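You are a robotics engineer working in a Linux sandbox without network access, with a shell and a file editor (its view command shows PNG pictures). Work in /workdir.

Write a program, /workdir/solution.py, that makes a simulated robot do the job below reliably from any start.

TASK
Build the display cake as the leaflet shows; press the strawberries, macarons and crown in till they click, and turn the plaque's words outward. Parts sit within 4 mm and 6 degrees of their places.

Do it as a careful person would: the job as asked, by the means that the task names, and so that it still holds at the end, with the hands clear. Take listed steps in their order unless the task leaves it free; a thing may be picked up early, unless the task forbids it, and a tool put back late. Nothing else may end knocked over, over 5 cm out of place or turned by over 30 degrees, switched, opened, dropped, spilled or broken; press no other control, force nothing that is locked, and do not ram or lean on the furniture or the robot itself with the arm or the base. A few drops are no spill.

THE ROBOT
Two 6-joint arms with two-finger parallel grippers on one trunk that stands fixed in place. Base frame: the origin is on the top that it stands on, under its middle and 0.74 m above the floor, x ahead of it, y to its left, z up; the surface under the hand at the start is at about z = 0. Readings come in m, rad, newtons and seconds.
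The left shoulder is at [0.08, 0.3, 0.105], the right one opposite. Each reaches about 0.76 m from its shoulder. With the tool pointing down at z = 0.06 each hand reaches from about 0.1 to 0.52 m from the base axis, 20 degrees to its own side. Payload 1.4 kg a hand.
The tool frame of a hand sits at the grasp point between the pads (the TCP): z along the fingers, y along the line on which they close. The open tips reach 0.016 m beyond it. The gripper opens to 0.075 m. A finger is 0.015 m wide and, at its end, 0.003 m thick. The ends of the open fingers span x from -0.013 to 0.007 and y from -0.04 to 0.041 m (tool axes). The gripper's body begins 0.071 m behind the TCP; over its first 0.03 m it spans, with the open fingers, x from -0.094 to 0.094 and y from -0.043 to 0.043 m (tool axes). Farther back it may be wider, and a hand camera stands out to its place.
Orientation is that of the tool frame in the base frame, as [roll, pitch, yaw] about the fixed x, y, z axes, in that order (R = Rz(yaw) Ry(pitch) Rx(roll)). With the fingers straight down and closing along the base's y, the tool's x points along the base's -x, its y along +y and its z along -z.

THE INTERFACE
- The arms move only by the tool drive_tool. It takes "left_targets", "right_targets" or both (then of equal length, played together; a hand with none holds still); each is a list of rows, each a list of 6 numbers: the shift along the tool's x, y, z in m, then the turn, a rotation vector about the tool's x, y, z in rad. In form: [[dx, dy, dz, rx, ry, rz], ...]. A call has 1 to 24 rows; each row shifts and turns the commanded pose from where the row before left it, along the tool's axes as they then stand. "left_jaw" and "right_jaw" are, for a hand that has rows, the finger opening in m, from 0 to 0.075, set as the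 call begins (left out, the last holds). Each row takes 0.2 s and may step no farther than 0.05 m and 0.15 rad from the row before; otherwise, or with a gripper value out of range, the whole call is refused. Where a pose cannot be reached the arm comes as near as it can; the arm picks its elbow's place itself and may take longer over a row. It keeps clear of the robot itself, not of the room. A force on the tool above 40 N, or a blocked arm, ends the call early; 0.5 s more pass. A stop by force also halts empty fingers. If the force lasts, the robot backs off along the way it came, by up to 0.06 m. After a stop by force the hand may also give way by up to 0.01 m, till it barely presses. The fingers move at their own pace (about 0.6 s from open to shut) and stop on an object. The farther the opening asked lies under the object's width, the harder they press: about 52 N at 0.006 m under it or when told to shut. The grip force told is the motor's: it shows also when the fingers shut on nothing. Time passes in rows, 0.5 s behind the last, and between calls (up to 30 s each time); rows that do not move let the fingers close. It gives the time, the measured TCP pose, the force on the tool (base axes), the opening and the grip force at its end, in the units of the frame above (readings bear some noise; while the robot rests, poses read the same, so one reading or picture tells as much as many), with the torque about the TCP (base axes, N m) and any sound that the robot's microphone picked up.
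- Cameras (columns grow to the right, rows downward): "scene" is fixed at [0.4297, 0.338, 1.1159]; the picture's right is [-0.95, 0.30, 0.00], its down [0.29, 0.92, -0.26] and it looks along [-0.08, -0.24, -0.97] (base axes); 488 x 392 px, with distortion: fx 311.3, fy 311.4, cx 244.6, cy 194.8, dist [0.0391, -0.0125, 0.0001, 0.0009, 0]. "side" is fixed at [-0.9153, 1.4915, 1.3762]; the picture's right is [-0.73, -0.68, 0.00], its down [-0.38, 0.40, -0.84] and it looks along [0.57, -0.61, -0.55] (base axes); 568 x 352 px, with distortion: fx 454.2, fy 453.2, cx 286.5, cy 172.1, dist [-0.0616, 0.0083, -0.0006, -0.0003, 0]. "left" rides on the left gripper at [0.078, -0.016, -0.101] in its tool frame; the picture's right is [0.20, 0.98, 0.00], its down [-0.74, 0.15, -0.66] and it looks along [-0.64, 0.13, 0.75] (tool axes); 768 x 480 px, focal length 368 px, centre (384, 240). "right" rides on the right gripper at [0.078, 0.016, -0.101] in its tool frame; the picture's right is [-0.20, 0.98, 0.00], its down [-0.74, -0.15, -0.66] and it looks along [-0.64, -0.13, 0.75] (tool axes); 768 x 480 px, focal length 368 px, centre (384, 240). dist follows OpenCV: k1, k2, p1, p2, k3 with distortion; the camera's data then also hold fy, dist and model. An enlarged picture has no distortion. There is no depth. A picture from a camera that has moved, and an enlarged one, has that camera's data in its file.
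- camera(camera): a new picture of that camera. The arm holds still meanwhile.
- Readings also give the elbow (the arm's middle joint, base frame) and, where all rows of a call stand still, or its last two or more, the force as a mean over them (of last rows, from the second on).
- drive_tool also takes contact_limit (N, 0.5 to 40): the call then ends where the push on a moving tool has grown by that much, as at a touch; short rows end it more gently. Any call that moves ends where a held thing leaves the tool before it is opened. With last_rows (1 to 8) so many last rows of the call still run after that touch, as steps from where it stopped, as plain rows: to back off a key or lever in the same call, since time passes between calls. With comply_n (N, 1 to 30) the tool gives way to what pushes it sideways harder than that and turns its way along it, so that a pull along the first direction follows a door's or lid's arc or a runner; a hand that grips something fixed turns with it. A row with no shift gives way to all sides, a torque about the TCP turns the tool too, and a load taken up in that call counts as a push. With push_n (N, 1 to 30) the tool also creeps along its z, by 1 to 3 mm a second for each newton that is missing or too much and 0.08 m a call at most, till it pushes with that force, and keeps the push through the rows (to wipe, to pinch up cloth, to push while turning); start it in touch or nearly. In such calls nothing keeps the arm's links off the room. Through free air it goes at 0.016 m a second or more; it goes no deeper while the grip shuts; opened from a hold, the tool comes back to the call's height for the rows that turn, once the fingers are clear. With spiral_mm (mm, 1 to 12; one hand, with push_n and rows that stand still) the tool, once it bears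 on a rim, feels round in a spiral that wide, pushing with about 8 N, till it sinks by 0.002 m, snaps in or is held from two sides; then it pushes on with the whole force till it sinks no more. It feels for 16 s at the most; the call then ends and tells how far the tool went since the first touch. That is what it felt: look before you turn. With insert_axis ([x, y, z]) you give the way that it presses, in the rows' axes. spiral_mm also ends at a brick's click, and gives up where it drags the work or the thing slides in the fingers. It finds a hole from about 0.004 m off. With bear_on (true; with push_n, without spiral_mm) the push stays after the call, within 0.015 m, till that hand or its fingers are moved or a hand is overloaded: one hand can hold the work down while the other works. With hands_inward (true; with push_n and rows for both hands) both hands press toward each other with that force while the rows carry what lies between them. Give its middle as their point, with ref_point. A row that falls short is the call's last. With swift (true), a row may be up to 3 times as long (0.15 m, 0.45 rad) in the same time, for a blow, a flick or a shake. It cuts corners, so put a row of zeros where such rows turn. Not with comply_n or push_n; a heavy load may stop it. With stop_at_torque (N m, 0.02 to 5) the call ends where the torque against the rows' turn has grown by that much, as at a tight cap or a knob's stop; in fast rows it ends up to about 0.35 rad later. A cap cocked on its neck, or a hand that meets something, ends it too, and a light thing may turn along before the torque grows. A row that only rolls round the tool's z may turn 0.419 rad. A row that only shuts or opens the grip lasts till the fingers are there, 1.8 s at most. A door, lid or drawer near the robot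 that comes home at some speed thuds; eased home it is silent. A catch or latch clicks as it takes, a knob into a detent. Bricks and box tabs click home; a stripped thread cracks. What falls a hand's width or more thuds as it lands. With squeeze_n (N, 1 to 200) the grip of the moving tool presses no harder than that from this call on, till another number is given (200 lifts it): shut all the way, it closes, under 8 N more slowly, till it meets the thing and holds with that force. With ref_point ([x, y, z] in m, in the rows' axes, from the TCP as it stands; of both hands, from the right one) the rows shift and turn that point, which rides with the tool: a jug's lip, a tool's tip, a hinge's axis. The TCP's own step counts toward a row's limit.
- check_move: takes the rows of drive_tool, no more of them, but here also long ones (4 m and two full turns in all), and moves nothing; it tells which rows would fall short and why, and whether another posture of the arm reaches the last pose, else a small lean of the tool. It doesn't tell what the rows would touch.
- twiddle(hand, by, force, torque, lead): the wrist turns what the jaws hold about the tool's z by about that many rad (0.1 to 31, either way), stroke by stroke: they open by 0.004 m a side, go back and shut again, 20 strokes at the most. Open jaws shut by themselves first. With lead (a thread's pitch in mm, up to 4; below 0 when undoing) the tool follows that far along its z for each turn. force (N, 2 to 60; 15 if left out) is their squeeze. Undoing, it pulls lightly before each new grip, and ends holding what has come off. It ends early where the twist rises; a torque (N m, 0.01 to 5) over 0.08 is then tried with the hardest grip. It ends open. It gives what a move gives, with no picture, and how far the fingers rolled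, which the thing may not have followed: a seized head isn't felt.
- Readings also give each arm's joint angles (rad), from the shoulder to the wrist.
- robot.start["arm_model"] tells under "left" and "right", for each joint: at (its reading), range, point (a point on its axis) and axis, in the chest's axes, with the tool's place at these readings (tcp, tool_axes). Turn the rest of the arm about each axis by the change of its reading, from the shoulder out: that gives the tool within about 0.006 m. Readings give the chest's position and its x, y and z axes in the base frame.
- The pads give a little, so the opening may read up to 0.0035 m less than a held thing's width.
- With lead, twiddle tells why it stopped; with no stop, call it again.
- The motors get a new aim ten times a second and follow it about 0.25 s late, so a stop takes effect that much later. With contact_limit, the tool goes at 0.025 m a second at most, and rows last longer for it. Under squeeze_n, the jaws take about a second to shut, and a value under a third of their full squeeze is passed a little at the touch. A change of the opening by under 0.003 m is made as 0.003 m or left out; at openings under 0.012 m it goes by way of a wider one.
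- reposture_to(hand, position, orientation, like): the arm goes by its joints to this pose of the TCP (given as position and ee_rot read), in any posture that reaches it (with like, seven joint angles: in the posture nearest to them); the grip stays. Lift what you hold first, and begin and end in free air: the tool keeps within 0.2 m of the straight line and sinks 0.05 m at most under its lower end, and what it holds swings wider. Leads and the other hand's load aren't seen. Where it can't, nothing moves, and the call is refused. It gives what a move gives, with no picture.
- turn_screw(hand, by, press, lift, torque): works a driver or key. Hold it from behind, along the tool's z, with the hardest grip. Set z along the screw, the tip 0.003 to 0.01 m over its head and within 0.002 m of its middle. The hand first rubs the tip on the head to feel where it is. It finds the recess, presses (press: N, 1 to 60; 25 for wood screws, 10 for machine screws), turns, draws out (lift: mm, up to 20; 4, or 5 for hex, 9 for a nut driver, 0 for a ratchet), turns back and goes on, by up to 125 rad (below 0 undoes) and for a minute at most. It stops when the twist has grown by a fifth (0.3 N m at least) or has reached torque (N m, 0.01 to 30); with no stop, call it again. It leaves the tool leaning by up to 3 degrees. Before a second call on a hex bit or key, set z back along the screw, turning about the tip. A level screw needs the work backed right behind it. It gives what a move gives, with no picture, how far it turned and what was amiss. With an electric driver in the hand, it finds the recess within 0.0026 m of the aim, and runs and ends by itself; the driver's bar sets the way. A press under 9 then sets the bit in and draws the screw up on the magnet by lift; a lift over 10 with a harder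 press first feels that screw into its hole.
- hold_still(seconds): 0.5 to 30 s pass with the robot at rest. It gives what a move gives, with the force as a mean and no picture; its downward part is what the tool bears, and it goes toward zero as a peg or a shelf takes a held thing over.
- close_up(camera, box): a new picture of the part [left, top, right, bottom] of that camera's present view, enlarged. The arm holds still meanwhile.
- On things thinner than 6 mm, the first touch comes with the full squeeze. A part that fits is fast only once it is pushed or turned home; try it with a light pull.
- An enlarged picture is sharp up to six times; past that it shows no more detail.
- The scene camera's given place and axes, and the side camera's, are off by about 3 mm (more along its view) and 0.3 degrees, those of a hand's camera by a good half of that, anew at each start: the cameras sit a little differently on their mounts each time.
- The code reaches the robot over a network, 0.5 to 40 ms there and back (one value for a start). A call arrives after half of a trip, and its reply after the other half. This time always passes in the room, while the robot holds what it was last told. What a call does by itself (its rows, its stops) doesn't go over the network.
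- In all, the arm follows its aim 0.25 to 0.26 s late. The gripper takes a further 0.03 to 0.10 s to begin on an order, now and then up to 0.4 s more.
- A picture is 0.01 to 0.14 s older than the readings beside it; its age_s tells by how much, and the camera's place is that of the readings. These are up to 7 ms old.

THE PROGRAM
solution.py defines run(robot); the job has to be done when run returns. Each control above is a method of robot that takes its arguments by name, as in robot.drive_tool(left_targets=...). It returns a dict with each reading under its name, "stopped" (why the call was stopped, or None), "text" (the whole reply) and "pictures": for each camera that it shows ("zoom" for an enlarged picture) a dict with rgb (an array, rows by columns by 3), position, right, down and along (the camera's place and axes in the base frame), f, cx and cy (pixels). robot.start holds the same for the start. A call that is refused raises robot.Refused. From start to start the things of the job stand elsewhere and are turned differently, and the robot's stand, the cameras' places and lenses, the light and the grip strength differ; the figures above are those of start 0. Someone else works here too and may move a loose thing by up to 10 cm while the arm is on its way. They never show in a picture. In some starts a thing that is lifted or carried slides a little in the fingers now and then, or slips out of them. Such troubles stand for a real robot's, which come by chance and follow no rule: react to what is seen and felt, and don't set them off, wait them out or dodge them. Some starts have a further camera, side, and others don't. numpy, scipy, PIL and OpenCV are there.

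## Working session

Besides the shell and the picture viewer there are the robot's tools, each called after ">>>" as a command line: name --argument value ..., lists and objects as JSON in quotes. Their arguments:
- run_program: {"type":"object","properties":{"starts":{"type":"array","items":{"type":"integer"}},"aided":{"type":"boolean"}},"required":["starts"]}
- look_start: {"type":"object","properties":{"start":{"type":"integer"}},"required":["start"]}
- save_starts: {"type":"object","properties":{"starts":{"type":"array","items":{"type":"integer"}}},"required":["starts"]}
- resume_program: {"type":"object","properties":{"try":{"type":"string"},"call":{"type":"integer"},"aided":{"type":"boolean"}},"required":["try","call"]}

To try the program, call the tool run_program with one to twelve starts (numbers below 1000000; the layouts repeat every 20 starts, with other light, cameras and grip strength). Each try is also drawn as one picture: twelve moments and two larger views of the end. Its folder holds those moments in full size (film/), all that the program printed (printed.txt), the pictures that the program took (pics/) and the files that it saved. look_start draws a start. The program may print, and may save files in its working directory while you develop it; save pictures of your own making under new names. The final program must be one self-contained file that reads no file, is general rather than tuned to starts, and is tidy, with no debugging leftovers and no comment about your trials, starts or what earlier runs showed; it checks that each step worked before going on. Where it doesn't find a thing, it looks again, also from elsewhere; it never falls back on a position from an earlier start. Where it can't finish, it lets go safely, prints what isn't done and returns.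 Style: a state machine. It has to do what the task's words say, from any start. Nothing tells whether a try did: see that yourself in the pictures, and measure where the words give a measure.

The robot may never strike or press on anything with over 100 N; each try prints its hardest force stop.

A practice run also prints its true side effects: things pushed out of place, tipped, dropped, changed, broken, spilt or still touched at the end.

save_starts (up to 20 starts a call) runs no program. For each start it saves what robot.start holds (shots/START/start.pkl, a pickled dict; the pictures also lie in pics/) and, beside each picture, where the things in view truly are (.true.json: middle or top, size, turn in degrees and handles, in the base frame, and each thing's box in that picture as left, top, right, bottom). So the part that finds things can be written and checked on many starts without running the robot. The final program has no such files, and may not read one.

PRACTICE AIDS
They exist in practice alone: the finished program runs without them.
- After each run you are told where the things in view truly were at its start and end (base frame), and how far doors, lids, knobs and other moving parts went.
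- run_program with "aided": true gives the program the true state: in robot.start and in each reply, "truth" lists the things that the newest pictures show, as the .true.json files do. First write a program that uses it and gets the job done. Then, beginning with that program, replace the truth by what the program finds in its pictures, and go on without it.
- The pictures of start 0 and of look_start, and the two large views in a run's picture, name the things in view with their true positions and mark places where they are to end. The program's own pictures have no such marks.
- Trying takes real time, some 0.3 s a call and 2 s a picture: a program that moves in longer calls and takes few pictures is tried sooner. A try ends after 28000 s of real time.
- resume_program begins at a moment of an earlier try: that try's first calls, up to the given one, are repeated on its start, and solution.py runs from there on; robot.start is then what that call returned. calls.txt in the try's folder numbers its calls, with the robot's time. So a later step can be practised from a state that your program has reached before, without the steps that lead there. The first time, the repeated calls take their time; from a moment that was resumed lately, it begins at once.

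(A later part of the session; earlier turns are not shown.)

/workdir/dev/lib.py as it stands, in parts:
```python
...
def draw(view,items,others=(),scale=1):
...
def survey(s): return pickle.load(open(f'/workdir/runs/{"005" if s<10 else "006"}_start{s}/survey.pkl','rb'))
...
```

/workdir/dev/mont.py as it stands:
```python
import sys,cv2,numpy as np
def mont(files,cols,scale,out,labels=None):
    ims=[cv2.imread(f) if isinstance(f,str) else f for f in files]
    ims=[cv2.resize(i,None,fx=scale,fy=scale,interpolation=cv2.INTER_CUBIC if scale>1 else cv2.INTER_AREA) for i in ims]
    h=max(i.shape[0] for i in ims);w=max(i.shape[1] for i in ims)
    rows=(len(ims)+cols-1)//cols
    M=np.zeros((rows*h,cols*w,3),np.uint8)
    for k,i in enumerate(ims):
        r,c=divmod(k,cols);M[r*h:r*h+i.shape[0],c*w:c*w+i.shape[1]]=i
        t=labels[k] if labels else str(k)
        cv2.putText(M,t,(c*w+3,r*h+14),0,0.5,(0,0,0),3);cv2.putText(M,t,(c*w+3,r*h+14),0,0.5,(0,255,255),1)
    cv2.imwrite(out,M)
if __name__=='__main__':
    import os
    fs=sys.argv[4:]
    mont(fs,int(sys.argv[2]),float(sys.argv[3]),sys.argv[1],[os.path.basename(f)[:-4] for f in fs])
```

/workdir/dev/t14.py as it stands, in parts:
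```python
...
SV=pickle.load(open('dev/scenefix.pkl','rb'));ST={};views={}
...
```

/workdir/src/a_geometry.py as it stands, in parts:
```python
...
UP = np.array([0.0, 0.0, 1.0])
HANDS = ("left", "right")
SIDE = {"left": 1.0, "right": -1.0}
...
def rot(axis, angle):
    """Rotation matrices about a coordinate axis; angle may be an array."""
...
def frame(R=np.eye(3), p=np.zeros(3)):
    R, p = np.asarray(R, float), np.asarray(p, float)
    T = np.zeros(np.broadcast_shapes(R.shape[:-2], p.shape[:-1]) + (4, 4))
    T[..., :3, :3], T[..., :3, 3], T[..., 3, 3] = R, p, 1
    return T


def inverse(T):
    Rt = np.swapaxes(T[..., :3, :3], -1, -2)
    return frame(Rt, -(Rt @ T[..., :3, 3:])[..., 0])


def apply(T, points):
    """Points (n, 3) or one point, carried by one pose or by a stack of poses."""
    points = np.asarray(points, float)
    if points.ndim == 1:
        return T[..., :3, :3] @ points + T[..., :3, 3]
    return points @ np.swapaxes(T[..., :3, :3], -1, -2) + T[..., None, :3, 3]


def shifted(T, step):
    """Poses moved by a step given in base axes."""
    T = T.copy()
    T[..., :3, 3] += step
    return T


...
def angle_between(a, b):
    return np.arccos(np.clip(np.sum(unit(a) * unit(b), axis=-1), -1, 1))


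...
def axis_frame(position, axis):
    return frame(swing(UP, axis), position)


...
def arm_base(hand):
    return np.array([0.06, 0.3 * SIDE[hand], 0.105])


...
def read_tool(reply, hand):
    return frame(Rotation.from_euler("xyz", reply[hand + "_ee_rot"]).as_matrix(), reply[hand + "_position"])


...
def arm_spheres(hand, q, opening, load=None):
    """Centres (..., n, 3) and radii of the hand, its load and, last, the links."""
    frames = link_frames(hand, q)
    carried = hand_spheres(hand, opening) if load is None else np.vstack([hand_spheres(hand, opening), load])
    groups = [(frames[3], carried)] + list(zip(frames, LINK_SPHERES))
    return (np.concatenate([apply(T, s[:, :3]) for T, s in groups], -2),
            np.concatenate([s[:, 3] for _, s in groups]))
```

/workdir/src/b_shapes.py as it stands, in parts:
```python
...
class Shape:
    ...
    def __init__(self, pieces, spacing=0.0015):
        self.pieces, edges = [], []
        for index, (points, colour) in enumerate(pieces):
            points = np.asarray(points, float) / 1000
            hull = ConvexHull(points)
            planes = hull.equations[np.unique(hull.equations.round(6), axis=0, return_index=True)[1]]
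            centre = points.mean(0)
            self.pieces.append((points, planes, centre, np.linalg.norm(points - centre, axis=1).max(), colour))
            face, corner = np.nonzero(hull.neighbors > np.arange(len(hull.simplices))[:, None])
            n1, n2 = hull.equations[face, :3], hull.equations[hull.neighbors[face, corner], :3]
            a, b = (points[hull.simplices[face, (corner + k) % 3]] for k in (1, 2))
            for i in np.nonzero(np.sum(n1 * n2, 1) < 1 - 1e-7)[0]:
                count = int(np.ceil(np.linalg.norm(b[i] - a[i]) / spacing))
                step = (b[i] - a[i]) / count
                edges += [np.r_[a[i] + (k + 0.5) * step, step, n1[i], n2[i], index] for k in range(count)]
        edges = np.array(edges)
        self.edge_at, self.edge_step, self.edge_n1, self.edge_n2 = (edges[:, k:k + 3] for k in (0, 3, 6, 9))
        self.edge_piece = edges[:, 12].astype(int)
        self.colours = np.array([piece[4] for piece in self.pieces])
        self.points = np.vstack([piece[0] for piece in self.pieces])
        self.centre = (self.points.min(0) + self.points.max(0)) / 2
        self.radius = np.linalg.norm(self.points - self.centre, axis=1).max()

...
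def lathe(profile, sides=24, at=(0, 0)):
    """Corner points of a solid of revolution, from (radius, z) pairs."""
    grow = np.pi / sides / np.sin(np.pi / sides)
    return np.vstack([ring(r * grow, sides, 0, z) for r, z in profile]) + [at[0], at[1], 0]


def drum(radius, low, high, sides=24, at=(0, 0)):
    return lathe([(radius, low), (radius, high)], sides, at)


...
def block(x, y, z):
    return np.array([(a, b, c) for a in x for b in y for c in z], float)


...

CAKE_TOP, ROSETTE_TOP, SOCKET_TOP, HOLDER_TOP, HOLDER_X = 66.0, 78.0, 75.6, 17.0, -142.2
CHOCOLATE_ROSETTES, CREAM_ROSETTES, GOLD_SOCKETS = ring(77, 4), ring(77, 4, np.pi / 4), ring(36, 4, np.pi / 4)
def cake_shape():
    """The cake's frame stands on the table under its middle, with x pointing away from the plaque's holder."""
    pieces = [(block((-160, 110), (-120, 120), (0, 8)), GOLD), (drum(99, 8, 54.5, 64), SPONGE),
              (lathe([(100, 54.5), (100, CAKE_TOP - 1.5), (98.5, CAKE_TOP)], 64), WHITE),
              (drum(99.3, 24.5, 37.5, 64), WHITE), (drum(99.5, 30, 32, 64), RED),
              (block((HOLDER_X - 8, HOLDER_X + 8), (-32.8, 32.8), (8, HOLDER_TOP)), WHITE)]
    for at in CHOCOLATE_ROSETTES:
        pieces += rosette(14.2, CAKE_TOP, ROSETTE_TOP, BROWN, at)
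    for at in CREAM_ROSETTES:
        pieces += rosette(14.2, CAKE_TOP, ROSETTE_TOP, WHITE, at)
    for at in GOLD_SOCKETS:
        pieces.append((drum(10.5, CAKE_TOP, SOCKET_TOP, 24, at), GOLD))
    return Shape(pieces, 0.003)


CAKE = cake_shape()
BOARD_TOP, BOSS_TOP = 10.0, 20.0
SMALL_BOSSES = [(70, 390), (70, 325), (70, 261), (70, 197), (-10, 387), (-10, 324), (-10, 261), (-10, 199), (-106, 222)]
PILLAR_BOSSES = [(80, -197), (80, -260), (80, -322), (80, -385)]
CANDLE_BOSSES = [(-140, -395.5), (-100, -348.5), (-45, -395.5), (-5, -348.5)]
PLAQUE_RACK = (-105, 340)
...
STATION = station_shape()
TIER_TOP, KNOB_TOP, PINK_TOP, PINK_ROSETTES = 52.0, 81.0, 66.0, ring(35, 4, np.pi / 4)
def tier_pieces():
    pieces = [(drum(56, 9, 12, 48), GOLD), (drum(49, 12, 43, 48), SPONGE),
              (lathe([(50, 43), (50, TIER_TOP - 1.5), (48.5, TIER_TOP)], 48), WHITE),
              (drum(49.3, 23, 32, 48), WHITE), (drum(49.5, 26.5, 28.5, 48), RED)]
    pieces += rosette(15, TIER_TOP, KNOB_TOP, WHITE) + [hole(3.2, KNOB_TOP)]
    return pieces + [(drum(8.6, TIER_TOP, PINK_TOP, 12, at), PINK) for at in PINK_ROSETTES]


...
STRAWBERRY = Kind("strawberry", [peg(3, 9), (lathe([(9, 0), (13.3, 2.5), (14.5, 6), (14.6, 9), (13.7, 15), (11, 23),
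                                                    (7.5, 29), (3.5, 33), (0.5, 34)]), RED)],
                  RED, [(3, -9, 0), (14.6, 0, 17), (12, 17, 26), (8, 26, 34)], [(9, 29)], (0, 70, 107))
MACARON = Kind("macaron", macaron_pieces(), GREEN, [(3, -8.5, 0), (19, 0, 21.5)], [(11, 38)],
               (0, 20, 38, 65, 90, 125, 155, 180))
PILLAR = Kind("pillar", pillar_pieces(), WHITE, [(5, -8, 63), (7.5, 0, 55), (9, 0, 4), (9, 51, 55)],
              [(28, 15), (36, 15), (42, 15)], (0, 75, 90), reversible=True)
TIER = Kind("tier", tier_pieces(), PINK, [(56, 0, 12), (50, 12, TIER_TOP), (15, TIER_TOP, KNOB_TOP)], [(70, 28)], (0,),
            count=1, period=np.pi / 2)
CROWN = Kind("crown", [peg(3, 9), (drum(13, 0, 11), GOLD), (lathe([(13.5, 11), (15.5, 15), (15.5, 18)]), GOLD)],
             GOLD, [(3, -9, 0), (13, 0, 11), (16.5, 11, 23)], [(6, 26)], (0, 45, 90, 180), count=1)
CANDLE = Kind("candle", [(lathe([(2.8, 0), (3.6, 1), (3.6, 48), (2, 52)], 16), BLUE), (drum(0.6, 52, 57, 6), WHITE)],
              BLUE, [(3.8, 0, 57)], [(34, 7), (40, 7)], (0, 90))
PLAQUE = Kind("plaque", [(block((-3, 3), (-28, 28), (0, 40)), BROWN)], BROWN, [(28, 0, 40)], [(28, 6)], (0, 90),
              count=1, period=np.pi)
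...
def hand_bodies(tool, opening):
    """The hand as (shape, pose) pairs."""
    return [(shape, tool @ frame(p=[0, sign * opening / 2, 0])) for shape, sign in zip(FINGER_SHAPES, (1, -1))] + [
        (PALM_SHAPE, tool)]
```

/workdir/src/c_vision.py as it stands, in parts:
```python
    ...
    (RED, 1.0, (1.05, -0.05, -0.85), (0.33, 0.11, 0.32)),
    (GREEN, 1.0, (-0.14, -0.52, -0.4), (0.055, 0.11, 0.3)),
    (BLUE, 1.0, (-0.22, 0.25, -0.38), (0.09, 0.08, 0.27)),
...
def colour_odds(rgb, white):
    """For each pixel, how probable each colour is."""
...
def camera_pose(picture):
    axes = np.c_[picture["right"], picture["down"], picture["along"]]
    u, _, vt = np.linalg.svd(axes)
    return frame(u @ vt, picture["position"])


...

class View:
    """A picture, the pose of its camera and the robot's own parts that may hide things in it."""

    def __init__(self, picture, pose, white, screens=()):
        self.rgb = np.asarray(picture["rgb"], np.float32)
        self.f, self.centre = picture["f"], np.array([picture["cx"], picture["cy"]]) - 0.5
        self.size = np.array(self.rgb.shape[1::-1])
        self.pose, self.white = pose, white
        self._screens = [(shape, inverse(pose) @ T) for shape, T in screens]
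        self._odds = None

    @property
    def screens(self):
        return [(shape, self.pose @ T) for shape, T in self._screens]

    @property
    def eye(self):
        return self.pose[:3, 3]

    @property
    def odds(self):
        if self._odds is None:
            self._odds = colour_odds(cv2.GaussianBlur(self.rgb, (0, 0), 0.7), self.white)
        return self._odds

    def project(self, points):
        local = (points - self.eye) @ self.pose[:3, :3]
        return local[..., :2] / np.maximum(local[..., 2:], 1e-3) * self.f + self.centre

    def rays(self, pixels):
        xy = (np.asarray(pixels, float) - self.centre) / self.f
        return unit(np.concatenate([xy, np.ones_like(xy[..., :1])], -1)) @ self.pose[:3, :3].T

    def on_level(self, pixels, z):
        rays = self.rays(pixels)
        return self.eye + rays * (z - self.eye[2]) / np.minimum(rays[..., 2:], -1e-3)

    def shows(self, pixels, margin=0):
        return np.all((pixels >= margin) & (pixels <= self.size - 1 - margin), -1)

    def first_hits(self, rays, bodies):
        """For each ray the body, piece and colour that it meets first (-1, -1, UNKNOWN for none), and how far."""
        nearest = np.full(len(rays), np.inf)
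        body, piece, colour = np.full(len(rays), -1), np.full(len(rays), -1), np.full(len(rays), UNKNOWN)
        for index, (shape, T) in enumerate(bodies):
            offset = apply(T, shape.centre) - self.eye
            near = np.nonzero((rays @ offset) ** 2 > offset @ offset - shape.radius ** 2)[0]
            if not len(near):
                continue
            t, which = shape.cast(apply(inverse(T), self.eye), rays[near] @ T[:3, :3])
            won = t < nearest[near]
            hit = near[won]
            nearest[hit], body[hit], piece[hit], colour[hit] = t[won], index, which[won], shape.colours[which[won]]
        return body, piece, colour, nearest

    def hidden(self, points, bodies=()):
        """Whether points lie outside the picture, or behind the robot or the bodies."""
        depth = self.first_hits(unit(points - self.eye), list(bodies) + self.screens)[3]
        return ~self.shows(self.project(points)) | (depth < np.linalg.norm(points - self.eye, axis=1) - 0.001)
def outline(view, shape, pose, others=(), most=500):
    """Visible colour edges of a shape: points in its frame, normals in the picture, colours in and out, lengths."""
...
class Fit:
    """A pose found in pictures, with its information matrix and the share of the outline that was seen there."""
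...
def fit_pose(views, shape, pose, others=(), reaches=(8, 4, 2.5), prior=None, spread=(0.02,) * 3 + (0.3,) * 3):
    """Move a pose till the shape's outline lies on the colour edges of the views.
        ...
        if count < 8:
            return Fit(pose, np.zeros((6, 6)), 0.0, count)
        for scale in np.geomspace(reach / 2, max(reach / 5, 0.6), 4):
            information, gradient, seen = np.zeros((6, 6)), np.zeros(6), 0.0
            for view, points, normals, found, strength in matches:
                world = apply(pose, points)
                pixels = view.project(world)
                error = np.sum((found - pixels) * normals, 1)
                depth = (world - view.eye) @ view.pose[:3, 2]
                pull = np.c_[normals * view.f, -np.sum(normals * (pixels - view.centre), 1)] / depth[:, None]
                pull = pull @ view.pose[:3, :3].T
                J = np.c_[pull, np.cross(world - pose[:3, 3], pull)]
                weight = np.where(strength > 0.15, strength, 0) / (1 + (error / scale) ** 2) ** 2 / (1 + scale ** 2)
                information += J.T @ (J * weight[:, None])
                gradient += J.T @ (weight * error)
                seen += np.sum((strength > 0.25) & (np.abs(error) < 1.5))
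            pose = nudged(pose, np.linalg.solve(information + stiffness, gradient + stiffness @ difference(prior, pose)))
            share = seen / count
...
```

View /workdir/view/a.png

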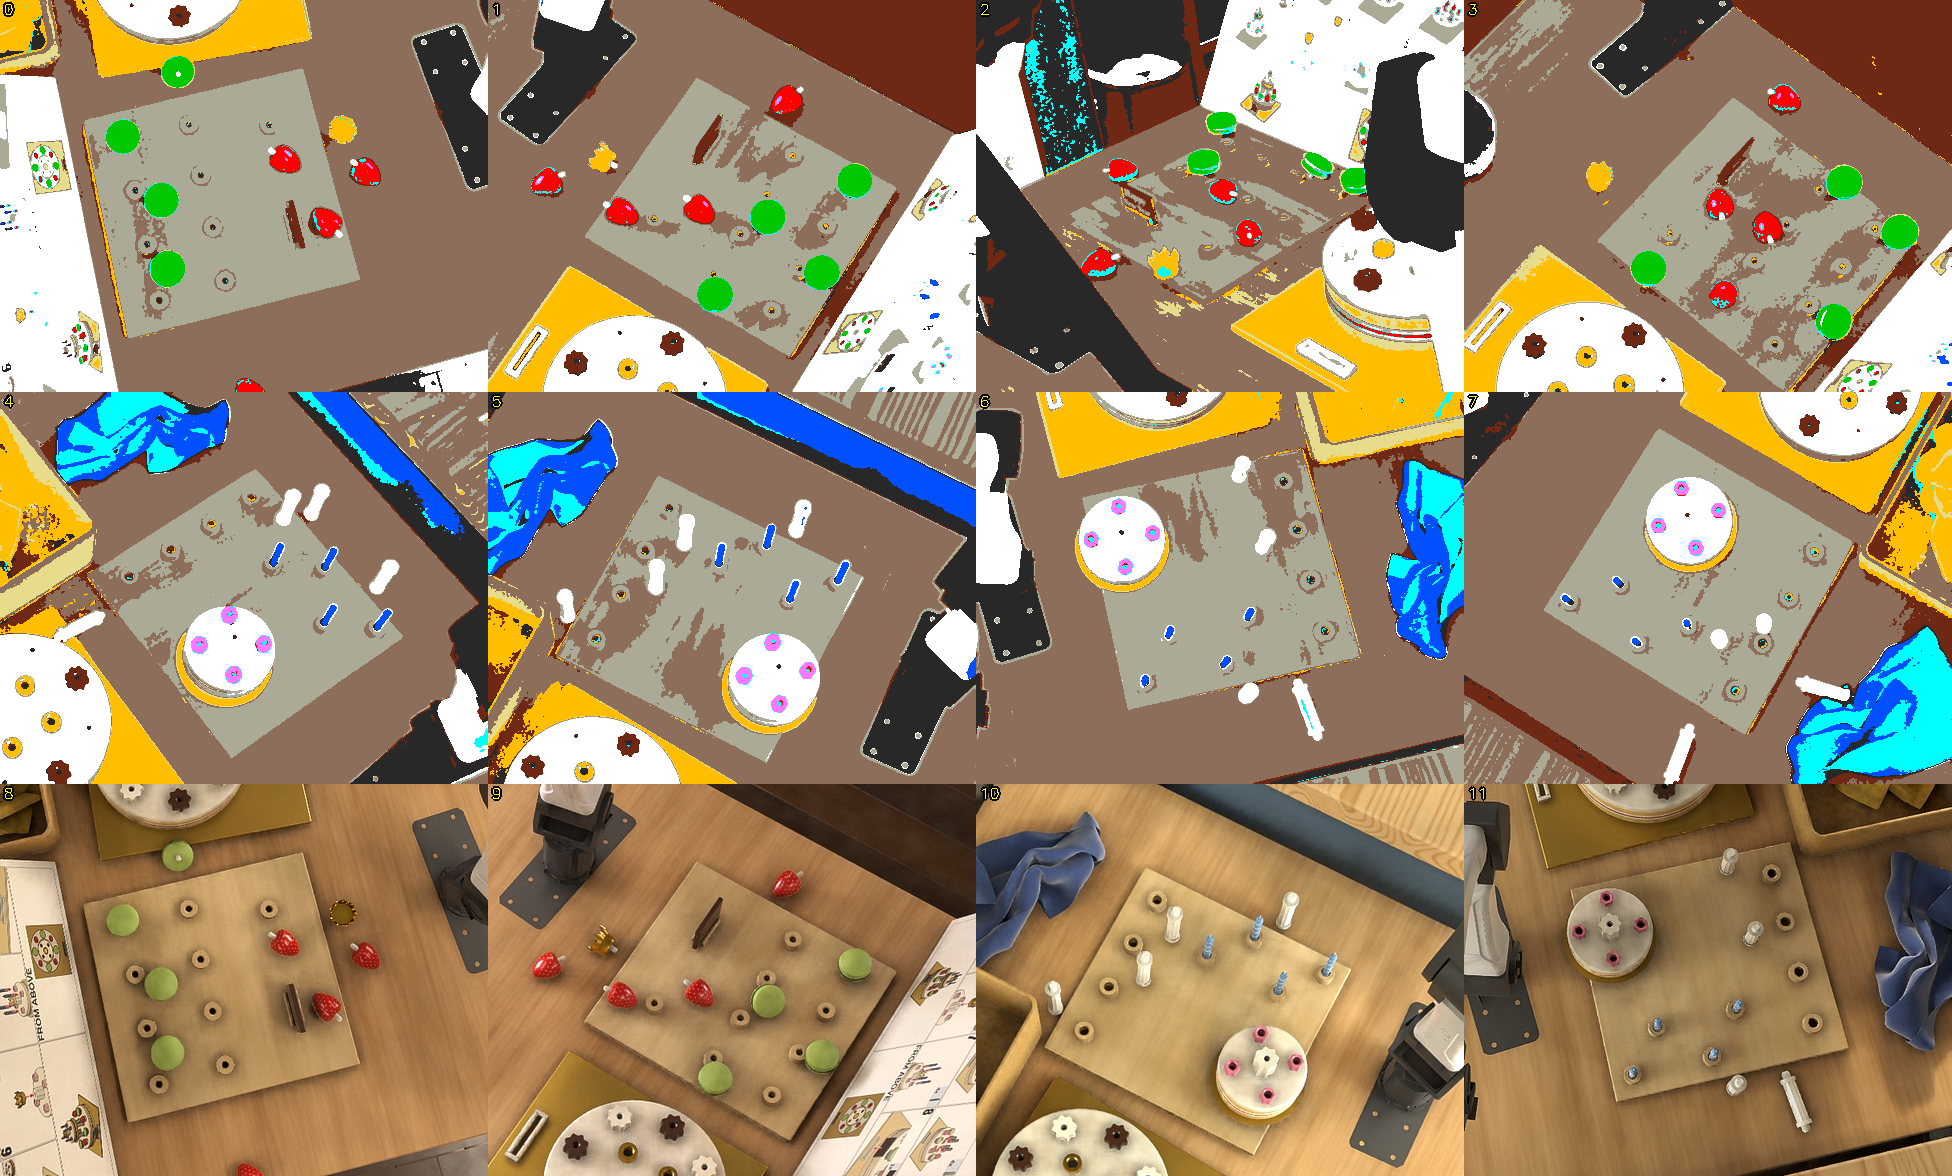

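```bash
cd /workdir; python3 - <<'EOF'
s=open('src/b_shapes.py').read()
s=s.replace('''    pieces = [(block((-160, 110), (-120, 120), (0, 8)), GOLD), (drum(99, 8, 54.5, 64), SPONGE),
              (lathe([(100, 54.5), (100, CAKE_TOP - 1.5), (98.5, CAKE_TOP)], 64), WHITE),
              (drum(99.3, 24.5, 37.5, 64), WHITE), (drum(99.5, 30, 32, 64), RED),
              (block((HOLDER_X - 8, HOLDER_X + 8), (-32.8, 32.8), (8, HOLDER_TOP)), WHITE)]
''','''    pieces = [(block((-160, 110), (-120, 120), (0, 8)), GOLD),
              (block((HOLDER_X - 8, HOLDER_X + 8), (-32.8, 32.8), (8, HOLDER_TOP)), WHITE)]
    pieces += layers(100, (8, 24.5, 30, 32, 37.5, 54.5, CAKE_TOP))
''')
s=s.replace('''    pieces = [(drum(56, 9, 12, 48), GOLD), (drum(49, 12, 43, 48), SPONGE),
              (lathe([(50, 43), (50, TIER_TOP - 1.5), (48.5, TIER_TOP)], 48), WHITE),
              (drum(49.3, 23, 32, 48), WHITE), (drum(49.5, 26.5, 28.5, 48), RED)]
''','''    pieces = [(drum(56, 9, 12, 48), GOLD)] + layers(50, (12, 23, 26.5, 28.5, 32, 43, TIER_TOP))
''')
s=s.replace('''CAKE_TOP, ROSETTE_TOP''','''def layers(radius, z):
    """A round cake: sponge, cream, jam, cream, sponge and icing, between the heights z."""
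    pieces = [(drum(radius - 0.8, z[k], z[k + 1], 56), colour) for k, colour in enumerate((SPONGE, WHITE, RED, WHITE, SPONGE))]
    return pieces + [(lathe([(radius, z[5]), (radius, z[6] - 1.5), (radius - 1.5, z[6])], 56), WHITE)]


CAKE_TOP, ROSETTE_TOP''',1)
open('src/b_shapes.py','w').write(s)

s=open('src/c_vision.py').read()
s=s.replace('''    (GREEN, 1.0,''','''    (RED, 0.5, (1.15, -0.3, -1.25), (0.3, 0.17, 0.3)),
    (GREEN, 1.0,''',1)
a=s.index('class View:');b=s.index('    def project(')
s=s[:a]+'''class View:
    """A picture and the pose of its camera.

    screens are the bodies of the camera's own hand; covered marks the pixels that other arms may hide.
    """

    def __init__(self, picture, pose, white, screens=()):
        self.rgb = np.asarray(picture["rgb"], np.float32)
        self.f, self.centre = picture["f"], np.array([picture["cx"], picture["cy"]]) - 0.5
        self.size = np.array(self.rgb.shape[1::-1])
        self.pose, self.white = pose, white
        self.covered = np.zeros(self.rgb.shape[:2], np.uint8)
        self._screens = [(shape, inverse(pose) @ T) for shape, T in screens]
        self._odds = None

    @property
    def screens(self):
        return [(shape, self.pose @ T) for shape, T in self._screens]

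    @property
    def eye(self):
        return self.pose[:3, 3]

    @property
    def odds(self):
        if self._odds is None:
            self._odds = colour_odds(cv2.GaussianBlur(self.rgb, (0, 0), 0.6), self.white)
        return self._odds

    def depth(self, points):
        return (points - self.eye) @ self.pose[:3, 2]

    def cover(self, centres, radii):
        """Mark the pixels that spheres hide."""
        for pixel, depth, radius in zip(self.project(centres), self.depth(centres), radii):
            if depth > radius:
                cv2.circle(self.covered, tuple(int(k) for k in np.clip(pixel, -1e5, 1e5)), int(self.f * radius / depth), 1, -1)

    def window(self, point, radius, count):
        """The picture within a radius (m) round a point, resampled to count pixels across."""
        scale = count * self.depth(point) / (2 * radius * self.f)
        corner = self.project(point) - count / 2 / scale
        warp = np.c_[scale * np.eye(2), -scale * corner]
        rgb = cv2.GaussianBlur(self.rgb, (0, 0), 0.3 / scale) if scale < 0.7 else self.rgb
        cx, cy = (self.centre - corner) * scale + 0.5
        small = View(dict(rgb=cv2.warpAffine(rgb, warp, (count, count), borderMode=cv2.BORDER_REPLICATE),
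                          f=self.f * scale, cx=cx, cy=cy), self.pose, self.white, self.screens)
        small.covered = cv2.warpAffine(self.covered, warp, (count, count), flags=cv2.INTER_NEAREST, borderValue=1)
        return small

'''+s[b:]
s=s.replace('''        return np.all((pixels >= margin) & (pixels <= self.size - 1 - margin), -1)
''','''        inside = np.all((pixels >= margin) & (pixels <= self.size - 1 - margin), -1)
        u, v = (np.clip(pixels[..., k], 0, self.size[k] - 1).astype(int) for k in (0, 1))
        return inside & (self.covered[v, u] == 0)

    def paint(self, bodies):
        """The colour that each pixel would have if it showed the bodies, which are listed from back to front."""
        image = np.full(self.rgb.shape[:2], UNKNOWN, np.uint8)
        for shape, T in bodies:
            local = inverse(self.pose) @ T
            eye = apply(inverse(T), self.eye)
            order = np.abs(shape.piece_centres[:, 2] - eye[2]) + 0.01 * np.linalg.norm(shape.piece_centres - eye, axis=1)
            for index in np.argsort(-order):
                points = apply(local, shape.pieces[index][0])
                front, back = points[points[:, 2] > 0.02], points[points[:, 2] <= 0.02]
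                if len(front) and len(back):
                    share = (front[:, None, 2:] - 0.02) / (front[:, None, 2:] - back[:, 2:])
                    front = np.vstack([front, (front[:, None] + share * (back - front[:, None])).reshape(-1, 3)])
                if len(front):
                    pixels = np.clip(front[:, :2] / front[:, 2:] * self.f + self.centre, -3e4, 3e4)
                    hull = cv2.convexHull(np.rint(pixels * 16).astype(np.int32))
                    cv2.fillConvexPoly(image, hull, int(shape.colours[index]), cv2.LINE_8, 4)
        return image
''')
s=s.replace("depth = (world - view.eye) @ view.pose[:3, 2]\n                pull","depth = view.depth(world)\n                pull")
s+='''

class Evidence:
    """What a view says for (+1) or against (-1) a part of each colour at each pixel, given the known bodies."""

    def __init__(self, view, ground, bodies):
        self.view = view
        bodies = sorted(bodies, key=lambda body: -np.linalg.norm(apply(body[1], body[0].centre) - view.eye))
        self.expected, standing = view.paint(ground + bodies), view.paint(bodies)
        screened = cv2.dilate(np.uint8(view.paint(view.screens) != UNKNOWN), np.ones((3, 3))) > 0
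        agrees = np.take_along_axis(view.odds, standing[..., None], -1)[..., 0] * (standing != UNKNOWN)
        self.least = np.where(screened, -0.1, -1 + 0.7 * agrees).astype(np.float32)
        self._maps = {}

    def of(self, colour):
        if colour not in self._maps:
            explained = cv2.dilate(np.uint8(self.expected == colour), np.ones((5, 5))) > 0
            votes = np.clip(2 * self.view.odds[..., colour] - 1, self.least, np.where(explained, 0, 1))
            self._maps[colour] = np.float32(votes * (self.view.covered == 0))
        return self._maps[colour]

    def match(self, kind, pose, reach=0):
        """The best score of a part within reach pixels of a pose, the shift in pixels for it, and the part's area."""
        image = self.view.paint([(kind.shape, pose)])
        x, y, width, height = cv2.boundingRect(np.uint8(image != UNKNOWN))
        if not width:
            return 0.0, np.zeros(2), 1
        template, scores = image[y:y + height, x:x + width], 0
        for colour in set(np.unique(template)) - {UNKNOWN, DARK}:
            votes = np.pad(self.of(colour), reach)[y:y + height + 2 * reach, x:x + width + 2 * reach]
            weight = 1 if colour == kind.colour else 1.5
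            scores = scores + weight * cv2.matchTemplate(votes, np.float32(template == colour), cv2.TM_CCORR)
        v, u = np.unravel_index(np.argmax(scores), np.shape(scores))
        return scores[v, u], np.array([u, v]) - reach, np.count_nonzero(template != UNKNOWN)


def resting_poses(kind, place, level):
    """Every way, in coarse steps, in which a part can rest on a level with its middle over a place."""
    poses = []
    for tilt in kind.rests:
        if kind.period:
            turns = np.arange(0, kind.period, 0.17)
        else:
            turns = np.linspace(0, 2 * np.pi, max(int(round(22 * np.sin(tilt))), 1), endpoint=False)
        for R in rot(2, turns) @ rot(1, tilt):
            lift = level - (kind.shape.points @ R[2]).min()
            poses.append(frame(R, np.r_[place[:2] - (R @ kind.shape.centre)[:2], lift]))
    return poses


class Sighting:
    """A part's pose as seen in a view, the share of its area that the view bears out, and the edge fit."""

    def __init__(self, fit, score, area):
        self.pose, self.fit, self.score, self.quality = fit.pose, fit, score, score / area


def recognise(view, kind, poses, ground, bodies, reach, spread):
    """The best of several poses, each shifted level by up to reach (m), after fitting its outline."""
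    middle = np.mean([apply(pose, kind.shape.centre) for pose in poses], 0)
    radius = 1.25 * kind.shape.radius + reach
    if view.depth(middle) < radius / 2:
        return None
    pitch = kind.shape.radius / 32
    evidence = Evidence(view.window(middle, radius, int(2 * radius / pitch)), ground, bodies)
    coarse = []
    for pose in poses:
        score, shift, _ = evidence.match(kind, pose, int(reach / pitch))
        centre = apply(pose, kind.shape.centre)
        coarse.append((score, shifted(pose, evidence.view.on_level(evidence.view.project(centre) + shift, centre[2]) - centre)))
    coarse.sort(key=lambda entry: -entry[0])
    fine = view.window(middle, radius, int(min(2 * radius * view.f / view.depth(middle), 5 * radius / pitch)))
    tried, best = [], None
    for score, pose in coarse:
        if score <= 0.6 * coarse[0][0] or len(tried) == 4:
            break
        if all(angle_between(pose[:3, 2], other[:3, 2]) > 0.4 for other in tried):
            tried.append(pose)
            pixel = fine.f / evidence.view.f
            fit = fit_pose([fine], kind.shape, pose, bodies, (4 * pixel, 3 * pixel, 2.5, 2.5), spread=spread)
            score, _, area = evidence.match(kind, fit.pose)
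            sighting = Sighting(fit, score * (0.8 + 0.2 * fit.share), area)
            best = sighting if best is None or sighting.score > best.score else best
    return best


def search_level(view, shape, poses):
    """Of many level poses of a large shape, the one whose colours agree best with the view."""
    middle = poses[len(poses) // 2]
    corners = view.project(apply(middle, shape.points))
    low, high = corners.min(0), corners.max(0)
    rays = view.rays(np.stack(np.meshgrid(*(np.linspace(a, b, 45) for a, b in zip(low, high))), -1).reshape(-1, 2))
    _, _, colour, depth = view.first_hits(rays, [(shape, middle)])
    groups = [np.nonzero(colour == c)[0] for c in set(shape.colours)]
    groups = [g[::len(g) // 60 + 1] for g in groups if len(g) > 12]
    weight, chosen = np.concatenate([np.full(len(g), 1 / len(g)) for g in groups]), np.concatenate(groups)
    points = apply(inverse(middle), view.eye + rays[chosen] * depth[chosen, None])
    scores = []
    for batch in np.array_split(poses, len(poses) // 2000 + 1):
        pixels = view.project(apply(batch, points))
        u, v = (np.clip(np.rint(pixels[..., k]), 0, view.size[k] - 1).astype(int) for k in (0, 1))
        scores.append(np.where(view.shows(pixels), view.odds[v, u, colour[chosen]], 0.35) @ weight)
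    return poses[np.argmax(np.concatenate(scores))]


def level_poses(x, y, yaw):
    x, y, yaw = (a.ravel() for a in np.meshgrid(x, y, yaw))
    return frame(rot(2, yaw), np.c_[x, y, 0 * x])
'''
open('src/c_vision.py','w').write(s)
s=open('src/b_shapes.py').read()
s=s.replace('''        self.points = np.vstack([piece[0] for piece in self.pieces])
''','''        self.piece_centres = np.array([piece[2] for piece in self.pieces])
        self.points = np.vstack([piece[0] for piece in self.pieces])
''')
open('src/b_shapes.py','w').write(s)
EOF
cat > src/d_world.py <<'EOF'


# ---------------------------------------------------------------- what is known of the table

class Solid:
    """An obstacle: a box with half sizes (x, y, z) or a drum with (radius, half height), round a pose."""

    def __init__(self, pose, half, owner=None):
        self.local, self.half, self.owner = inverse(pose), np.array(half, float), owner
        extent = np.abs(pose[:3, :3]) @ (self.half if len(half) == 3 else self.half[[0, 0, 1]])
        self.low, self.high = pose[:3, 3] - extent, pose[:3, 3] + extent

    def distance(self, points):
        p = apply(self.local, points)
        if len(self.half) == 2:
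            p = np.c_[np.hypot(p[:, 0], p[:, 1]), p[:, 2]]
        d = np.abs(p) - self.half
        return np.linalg.norm(np.maximum(d, 0), axis=1) + np.minimum(d.max(1), 0)


def slab(pose, x, y, z, owner=None):
    """A box obstacle from its extent, in millimetres, in a frame."""
    bounds = np.array([x, y, z]) / 1000
    return Solid(pose @ frame(p=bounds.mean(1)), np.ptp(bounds, axis=1) / 2, owner)


def post(pose, at, radius, low, high, owner=None):
    """An upright drum obstacle, in millimetres, in a frame."""
    return Solid(pose @ frame(p=np.array([at[0], at[1], (low + high) / 2]) / 1000), (radius / 1000, (high - low) / 2000), owner)


def rod(a, b, radius):
    a, b = np.array(a), np.array(b)
    return Solid(axis_frame((a + b) / 2, b - a), (radius, np.linalg.norm(b - a) / 2))


def robot_solids():
    base = np.eye(4)
    solids = [post(base, (0, 0), 58, 0, 50), post(base, (0, 0), 45, 50, 125), rod((0, 0, 0.09), (-0.19, 0, 0.6), 0.035)]
    for y in (300, -300):
        solids += [slab(base, (20, 100), (y - 105, y + 105), (0, 8)), post(base, (60, y), 45, 0, 60)]
    return solids


def station_solids(pose):
    solids = [slab(pose, (-600, 700), (-900, 900), (-300, 0))]
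    solids += [slab(pose, (-166, 114), sorted((160 * s, 420 * s)), (0, BOARD_TOP)) for s in (1, -1)]
    solids += [post(pose, at, 11, 0, BOSS_TOP, "boss") for at in SMALL_BOSSES + PILLAR_BOSSES + CANDLE_BOSSES]
    x, y = PLAQUE_RACK
    return solids + [
        slab(pose, (x - 8, x + 8), (y - 22, y + 22), (0, BOSS_TOP), "boss"),
        slab(pose @ frame(rot(1, np.radians(29.5)), [0.133, 0, 0]), (0, 200), (95, 525), (-20, 315)),  # leaflet
        slab(pose, (118, 335), (-188, 86), (0, 88)), slab(pose, (145, 320), (-130, 55), (0, 125)),  # carton
        slab(pose, (165, 320), (-450, -205), (0, 45), "cloth"),
        slab(pose, (-900, 400), (-1200, -538), (0, 118)), slab(pose, (-250, 400), (-1200, -585), (0, 190)),  # counter
        slab(pose, (60, 400), (-1200, -575), (0, 420)), slab(pose, (335, 700), (-1200, -350), (0, 1000))]  # wall


def cake_solids(pose):
    solids = [slab(pose, (-160, 110), (-120, 120), (0, 8)), post(pose, (0, 0), 100, 0, CAKE_TOP, "cake"),
              slab(pose, (HOLDER_X - 8, HOLDER_X + 8), (-33, 33), (0, HOLDER_TOP), "cake")]
    solids += [post(pose, at, 13, 0, ROSETTE_TOP, "cake") for at in np.vstack([CHOCOLATE_ROSETTES, CREAM_ROSETTES])]
    return solids + [post(pose, at, 10.5, 0, SOCKET_TOP, "cake") for at in GOLD_SOCKETS]


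def clearance(centres, radii, solids, enough=0.03):
    """For sets of spheres (..., n, 3): the least gap of each set to the solids, counted up to enough."""
    points = centres.reshape(-1, 3)
    r = np.broadcast_to(radii, centres.shape[:-1]).ravel()
    gaps = np.full(len(points), enough)
    low, high = (points - (r + enough)[:, None]).T.copy(), (points + (r + enough)[:, None]).T.copy()
    if len(points):
        least, most = low.min(1), high.max(1)
        for solid in solids:
            if np.all(solid.low < most) and np.all(solid.high > least):
                near = np.nonzero((low[2] < solid.high[2]) & (low[1] < solid.high[1]) & (high[1] > solid.low[1])
                                  & (low[0] < solid.high[0]) & (high[0] > solid.low[0]))[0]
                if len(near):
                    gaps[near] = np.minimum(gaps[near], solid.distance(points[near]) - r[near])
    return gaps.reshape(centres.shape[:-1]).min(-1)


class Part:
    """A part on the table, in a hand (holder) or in its seat on the cake (seat)."""

    def __init__(self, kind, pose):
        self.kind, self.pose, self.seat, self.holder, self.failures = kind, pose, None, None, 0

    @property
    def middle(self):
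        return apply(self.pose, self.kind.shape.centre)

    @property
    def loose(self):
        return self.seat is None and self.holder is None

    def solids(self):
        if self.kind is PLAQUE:
            return [slab(self.pose, (-3, 3), (-28, 28), (0, 40), self)]
        solids = [post(self.pose, (0, 0), *(1000 * d), self) for d in self.kind.drums]
        if self.kind is TIER:
            solids += [post(self.pose, at, 9, TIER_TOP, PINK_TOP, self) for at in PINK_ROSETTES]
        return solids


class World:
    """The station, the cake and the parts, in the base frame."""

    def __init__(self):
        self.station, self.cake, self.parts = None, None, []

    def ground(self):
        return [(STATION, self.station)]

    def bodies(self, without=None):
        return [(CAKE, self.cake)] + [(p.kind.shape, p.pose) for p in self.parts if p is not without and not p.holder]

    def solids(self, without=()):
        solids = robot_solids() + station_solids(self.station) + cake_solids(self.cake)
        solids += [solid for part in self.parts if not part.holder for solid in part.solids()]
        return [solid for solid in solids if not any(solid.owner is w or solid.owner == w for w in without)]

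    def levels(self, points):
        """The height of the flat top under each point; NaN off the table and where the fixed things stand."""
        x, y = (1000 * apply(inverse(self.station), points)[..., k] for k in (0, 1))
        u, v = (1000 * apply(inverse(self.cake), points)[..., k] for k in (0, 1))
        level = np.where((np.abs(x + 26) < 140) & (np.abs(np.abs(y) - 290) < 130), BOARD_TOP, 0.0)
        level = np.where((np.abs(u + 25) < 135) & (np.abs(v) < 120), 8.0, level)
        level = np.where(np.hypot(u, v) < 100, CAKE_TOP, level)
        outside = (np.abs(y) > 535) | (points[..., 0] < 0.0) | (x > np.where(y > -190, 135, 330))
        return np.where(outside, np.nan, level) / 1000

    def find_parts(self, view, kind):
        """Look through a view for loose parts of a kind that aren't known yet, and add them."""
        found = []
        votes = Evidence(view, self.ground(), self.bodies()).of(kind.colour)
        for _ in range(8):
            if sum(part.kind is kind for part in self.parts) >= kind.count:
                break
            sighting = self.next_sighting(view, kind, votes)
            if sighting is None:
                break
            if sighting.quality > 0.3:
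                found.append(Part(kind, sighting.pose))
                self.parts.append(found[-1])
        return found

    def next_sighting(self, view, kind, votes):
        """Examine the largest patch of the kind's colour in the votes, and strike it out of them."""
        rows, columns = np.nonzero(votes > 0.3)
        places = view.on_level(np.c_[columns, rows], 0.025)
        keep = np.isfinite(self.levels(places)) | (np.linalg.norm(places - self.cake[:3, 3], axis=1) < 0.14)
        if kind is CANDLE:
            keep &= apply(inverse(self.station), places)[:, 0] < 0.14
        rows, columns = rows[keep], columns[keep]
        if not len(rows):
            return None
        scale = view.f / np.median(view.depth(places[keep]))
        mask = np.zeros(votes.shape, np.float32)
        mask[rows, columns] = 1
        density = cv2.GaussianBlur(mask, (0, 0), 0.45 * kind.shape.radius * scale)
        pixel = np.array(np.unravel_index(density.argmax(), density.shape)[::-1])
        near = np.hypot(columns - pixel[0], rows - pixel[1]) < 0.8 * kind.shape.radius * scale
        if near.sum() < 15e-6 * scale ** 2:
            return None
        votes[rows[near], columns[near]] = 0
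        poses = []
        for z in (0.02, 0.085):
            level = np.nan_to_num(self.levels(view.on_level(pixel, z)))
            if abs(level - z) < 0.04:
                for pose in resting_poses(kind, np.zeros(3), level):
                    centre = apply(pose, kind.shape.centre)
                    poses.append(shifted(pose, view.on_level(pixel, centre[2]) - centre))
        sighting = poses and recognise(view, kind, poses, self.ground(), self.bodies(), 0.5 * kind.shape.radius, resting(kind))
        if not sighting:
            return Sighting(Fit(None, None, 0, 0), 0, 1)
        if sighting.quality > 0.3:
            votes[cv2.dilate(np.uint8(view.paint([(kind.shape, sighting.pose)]) != UNKNOWN), np.ones((5, 5))) > 0] = 0
        return sighting


def resting(kind):
    """How far a part that rests on the table may lie from a coarse guess."""
    return (0.005, 0.005, 0.003) + ((0.01, 0.01, 0.2) if kind is TIER else (0.15, 0.15, 0.2))
EOF
cat > dev/t24.py <<'EOF'
import sys;a=sys.argv[1:];sys.argv.append('x')
exec(open('dev/t14.py').read())
ims=[];W={}
for s in (map(int,a) if a else ST):
    pics,tr=survey(s);w=World();w.station=ST[s];w.cake=SV[s][2];t=time.time()
    park=[arm_spheres(h,np.array([1.9*SIDE[h],-0.3,1.7,0.9,0,0]),0.075) for h in HANDS]
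    for k in 'LRC':
        v=views[s][k];v.white=v.white*0.95
        for c,r in park: v.cover(c,r+0.008)
        for h in HANDS: v.cover(arm_base(h)+np.array([[0,0,0],[0,0,-0.06]]),[0.055]*2)
    for kind in (TIER,STRAWBERRY,MACARON,CANDLE,PLAQUE,CROWN,PILLAR):
        for k in ('RCL' if kind in(TIER,CANDLE,PILLAR) else 'LCR'): w.find_parts(views[s][k],kind)
    msg=[];E=[]
    for T in tr[1:]:
        P=[p for p in w.parts if p.kind.name in T['name']]
        if not P: msg.append('NONE '+T['name']);continue
        p=min(P,key=lambda p:np.linalg.norm(p.middle-T['centre']));e=(p.middle-T['centre'])*1000;tilt=np.degrees(angle_between(p.pose[:3,2],UP))
        dt=min(abs(tilt-T['tilt']),abs(180-tilt-T['tilt']) if p.kind.reversible else 999);E.append(np.abs(np.r_[e,dt]))
        if np.linalg.norm(e)>6 or dt>15: msg.append(f"{p.kind.name} {e.round()} tilt {tilt:.0f}/{T['tilt']}")
    print(s,'%.1fs'%(time.time()-t),len(w.parts),np.median(E,0).round(1),'; '.join(msg))
    W[s]=(w.station,w.cake,[(p.kind.name,p.pose) for p in w.parts])
    if a:
        for k in 'LR': ims.append(draw(views[s][k],[(p.kind.shape,p.pose) for p in w.parts],scale=1.3))
if a: mont(ims,3,1,'view/a.png')
else: pickle.dump(W,open('dev/worlds.pkl','wb'))
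EOF
python3 dev/t24.py
```

```text
0 2.4s 19 [1.2 1.2 0.5 0.9] pillar [ -0.  -5. -10.] tilt 0/0; strawberry [-1. -1.  2.] tilt 71/107
1 3.2s 17 [2.2 1.1 0.6 2.2] pillar [-7.  0.  2.] tilt 80/83; plaque [-17. 210. -27.] tilt 90/0; macaron [ 2.  2. -0.] tilt 20/0; strawberry [-1.  1.  1.] tilt 73/107
2 2.3s 19 [1.2 1.1 0.7 1. ] tier [ 1. -5. -4.] tilt 0/0; plaque [-21. 209. -27.] tilt 90/0; macaron [ 1.  0. -2.] tilt 16/0
3 2.2s 18 [0.9 0.8 0.6 2.1] candle [34. 51. -1.] tilt 2/0; plaque [142. 225. -28.] tilt 90/0; macaron [-2.  3. -2.] tilt 19/0
4 2.2s 18 [0.9 0.7 0.5 1.4] plaque [ 59. 199. -10.] tilt 1/0; strawberry [-1.  0.  2.] tilt 73/106; macaron [-0.  3.  0.] tilt 20/0; macaron [0. 2. 0.] tilt 17/0; macaron [ 1.  3. -2.] tilt 16/0
5 2.3s 19 [0.9 3.3 1.6 1.8] pillar [  1.  -6. -10.] tilt 1/0; pillar [  4. -11. -17.] tilt 67/0; plaque [  5. 210. -27.] tilt 90/0; strawberry [ 1. -2.  2.] tilt 70/98; macaron [ 2. -1. -2.] tilt 17/0
6 2.5s 18 [1.1 1.2 1.3 3.1] pillar [  1.  -2. -11.] tilt 0/0; candle [34. 50. -1.] tilt 3/0; plaque [ 69. 229. -28.] tilt 91/0; strawberry [-1. -1.  1.] tilt 74/89; macaron [ 4.  5. -1.] tilt 38/0; macaron [ 5.  7. -1.] tilt 44/0
7 2.3s 19 [1.  0.8 0.6 1.7] plaque [-72. 203. -27.] tilt 90/0; strawberry [ 1. -0.  2.] tilt 74/106; macaron [-4.  6. -3.] tilt 33/0
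8 2.3s 17 [1.3 0.4 0.6 1.6] candle [44. 41. -1.] tilt 3/0; candle [44. 41. -1.] tilt 2/0; plaque [ 37. 211. -27.] tilt 90/0; strawberry [-1. -1.  1.] tilt 71/107
9 3.6s 11 [30.6 27.8  7.1 41.8] pillar [-70. -24. -19.] tilt 71/0; pillar [-40. 194. -19.] tilt 71/0; pillar [-69. 135. -19.] tilt 71/0; pillar [ 37. 257.  18.] tilt 71/90; NONE upper tier; NONE model candle; NONE model candle; NONE model candle; NONE model candle; plaque [210. 194. -10.] tilt 4/0; macaron [24. 32. -5.] tilt 119/0; macaron [0. 6. 3.] tilt 65/0
10 2.3s 18 [1.2 0.8 0.7 1.5] pillar [-3.  0.  6.] tilt 79/87; plaque [145. 208. -27.] tilt 90/0; macaron [ 3.  0. -0.] tilt 20/0; macaron [ 2. -0. -0.] tilt 19/0
11 2.4s 18 [1.2 1.1 0.5 1.4] candle [-34. -51.  -0.] tilt 1/0; plaque [-89. 199. -28.] tilt 91/0; macaron [-1. -2. -3.] tilt 19/160; strawberry [-4. -3.  2.] tilt 72/106; macaron [-1.  2. -0.] tilt 20/0
12 2.4s 19 [1.4 0.9 0.6 2. ] plaque [ 18. 208. -27.] tilt 90/0; macaron [-2.  2. -0.] tilt 16/0; strawberry [-3. -1.  3.] tilt 69/106; macaron [-1.  3. -0.] tilt 18/0
13 2.6s 17 [2.3 0.9 0.6 2.5] candle [32. 51. -1.] tilt 4/0; plaque [-124.  199.  -28.] tilt 90/0; strawberry [ 2. -1.  2.] tilt 71/107; macaron [-1.  4. -1.] tilt 35/0; macaron [-2.  4. -1.] tilt 34/0; macaron [-1.  4. -0.] tilt 21/0
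15 2.4s 19 [1.4 2.6 0.8 0.4] candle [-41. -48.  -1.] tilt 0/0; candle [-42. -48.  -1.] tilt 1/0; plaque [116. 205. -27.] tilt 90/0; macaron [-2.  6.  2.] tilt 20/38; macaron [0. 4. 2.] tilt 15/38
16 2.4s 19 [1.4 0.6 0.5 1.5] pillar [  0.   1. -10.] tilt 1/0; plaque [192. 221. -27.] tilt 90/0; macaron [ 0.  4. -1.] tilt 27/0
17 2.4s 19 [0.9 1.1 0.5 2.7] plaque [201. 195. -28.] tilt 90/0; strawberry [-4. -1.  3.] tilt 71/106; macaron [-1.  6. -1.] tilt 38/0; macaron [-0.  4. -2.] tilt 19/0
18 2.5s 16 [2.6 1.7 0.6 4. ] pillar [-3. -1.  6.] tilt 76/90; candle [-40. -52.  -1.] tilt 4/0; candle [ 54. -42.  -1.] tilt 4/0; candle [89.  9. -1.] tilt 4/0; plaque [-79. 203. -27.] tilt 90/0; macaron [-1.  3. -0.] tilt 18/0; macaron [-1.  3. -2.] tilt 17/0
19 2.6s 16 [1.5 2.2 1.6 2.1] pillar [-1. -0.  6.] tilt 75/90; pillar [ -2.   2. -10.] tilt 2/0; candle [40. 45. -0.] tilt 1/0; candle [93. -4. -0.] tilt 1/0; candle [135.  42.  -0.] tilt 1/0; plaque [-205.  216.  -28.] tilt 90/0; macaron [ 28. -67.  -2.] tilt 21/0; macaron [-1.  3. -0.] tilt 21/0
```

```bash
cd /workdir; cat > dev/t25.py <<'EOF'
exec(open('dev/lib.py').read())
data,tr,m=pickle.load(open('runs/008_start8/geo.pkl','rb'))
K=dict(straw=STRAWBERRY,macedge=MACARON,mac=MACARON,crown=CROWN,pillar=PILLAR,pillarl=PILLAR,tier=TIER,candle=CANDLE)
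ims=[];obs=[]
for d in data:
    if d['name'] not in K: continue
    kind=K[d['name']];h=d['hand'];white=np.array([250,225,180.]) if h=='left' else np.array([250,243,203.])
    v=View(d['zoom'],camera_pose(d['zoom']),white,hand_bodies(read_tool(d['reply'],h),0.075))
    t=time.time()
    lv=0.01 if d['name'] not in('macedge','pillarl','mac') else 0
    s=recognise(v,kind,resting_poses(kind,d['X'],lv),[],[],0.03,(0.02,)*3+(0.3,)*3)
    if s is None: continue
    f=fit_pose([v],kind.shape,s.pose,reaches=(10,6,4,3),spread=(0.02,)*3+(0.3,)*3)
    print(d['name'],round(s.quality,2),round(f.share,2),np.degrees(angle_between(f.pose[:3,2],UP)).round(),round(time.time()-t,2))
    w=v.window(apply(f.pose,kind.shape.centre),kind.shape.radius*1.2,380)
    ims.append(draw(w,[(kind.shape,f.pose)]));obs.append((d['name'],v,f.pose))
mont(ims,5,1,'view/a.png')
EOF
python3 dev/t25.py
```

```text
straw 0.61 0.75 105.0 0.15
straw 0.7 0.82 105.0 0.15
macedge 0.36 0.43 89.0 0.23
macedge 0.62 0.76 90.0 0.21
mac 0.43 0.47 2.0 0.26
mac 0.93 1.0 9.0 0.23
crown 0.51 0.56 7.0 0.14
crown 0.47 0.71 5.0 0.13
pillar 0.68 0.17 9.0 0.06
pillar 0.81 1.0 6.0 0.06
pillarl 0.72 0.16 76.0 0.12
pillarl 0.52 0.73 99.0 0.09
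tier 0.05 0.16 4.0 0.15
tier 0.73 0.72 6.0 0.11
candle 0.4 0.81 6.0 0.07
candle 0.54 0.92 5.0 0.04
```

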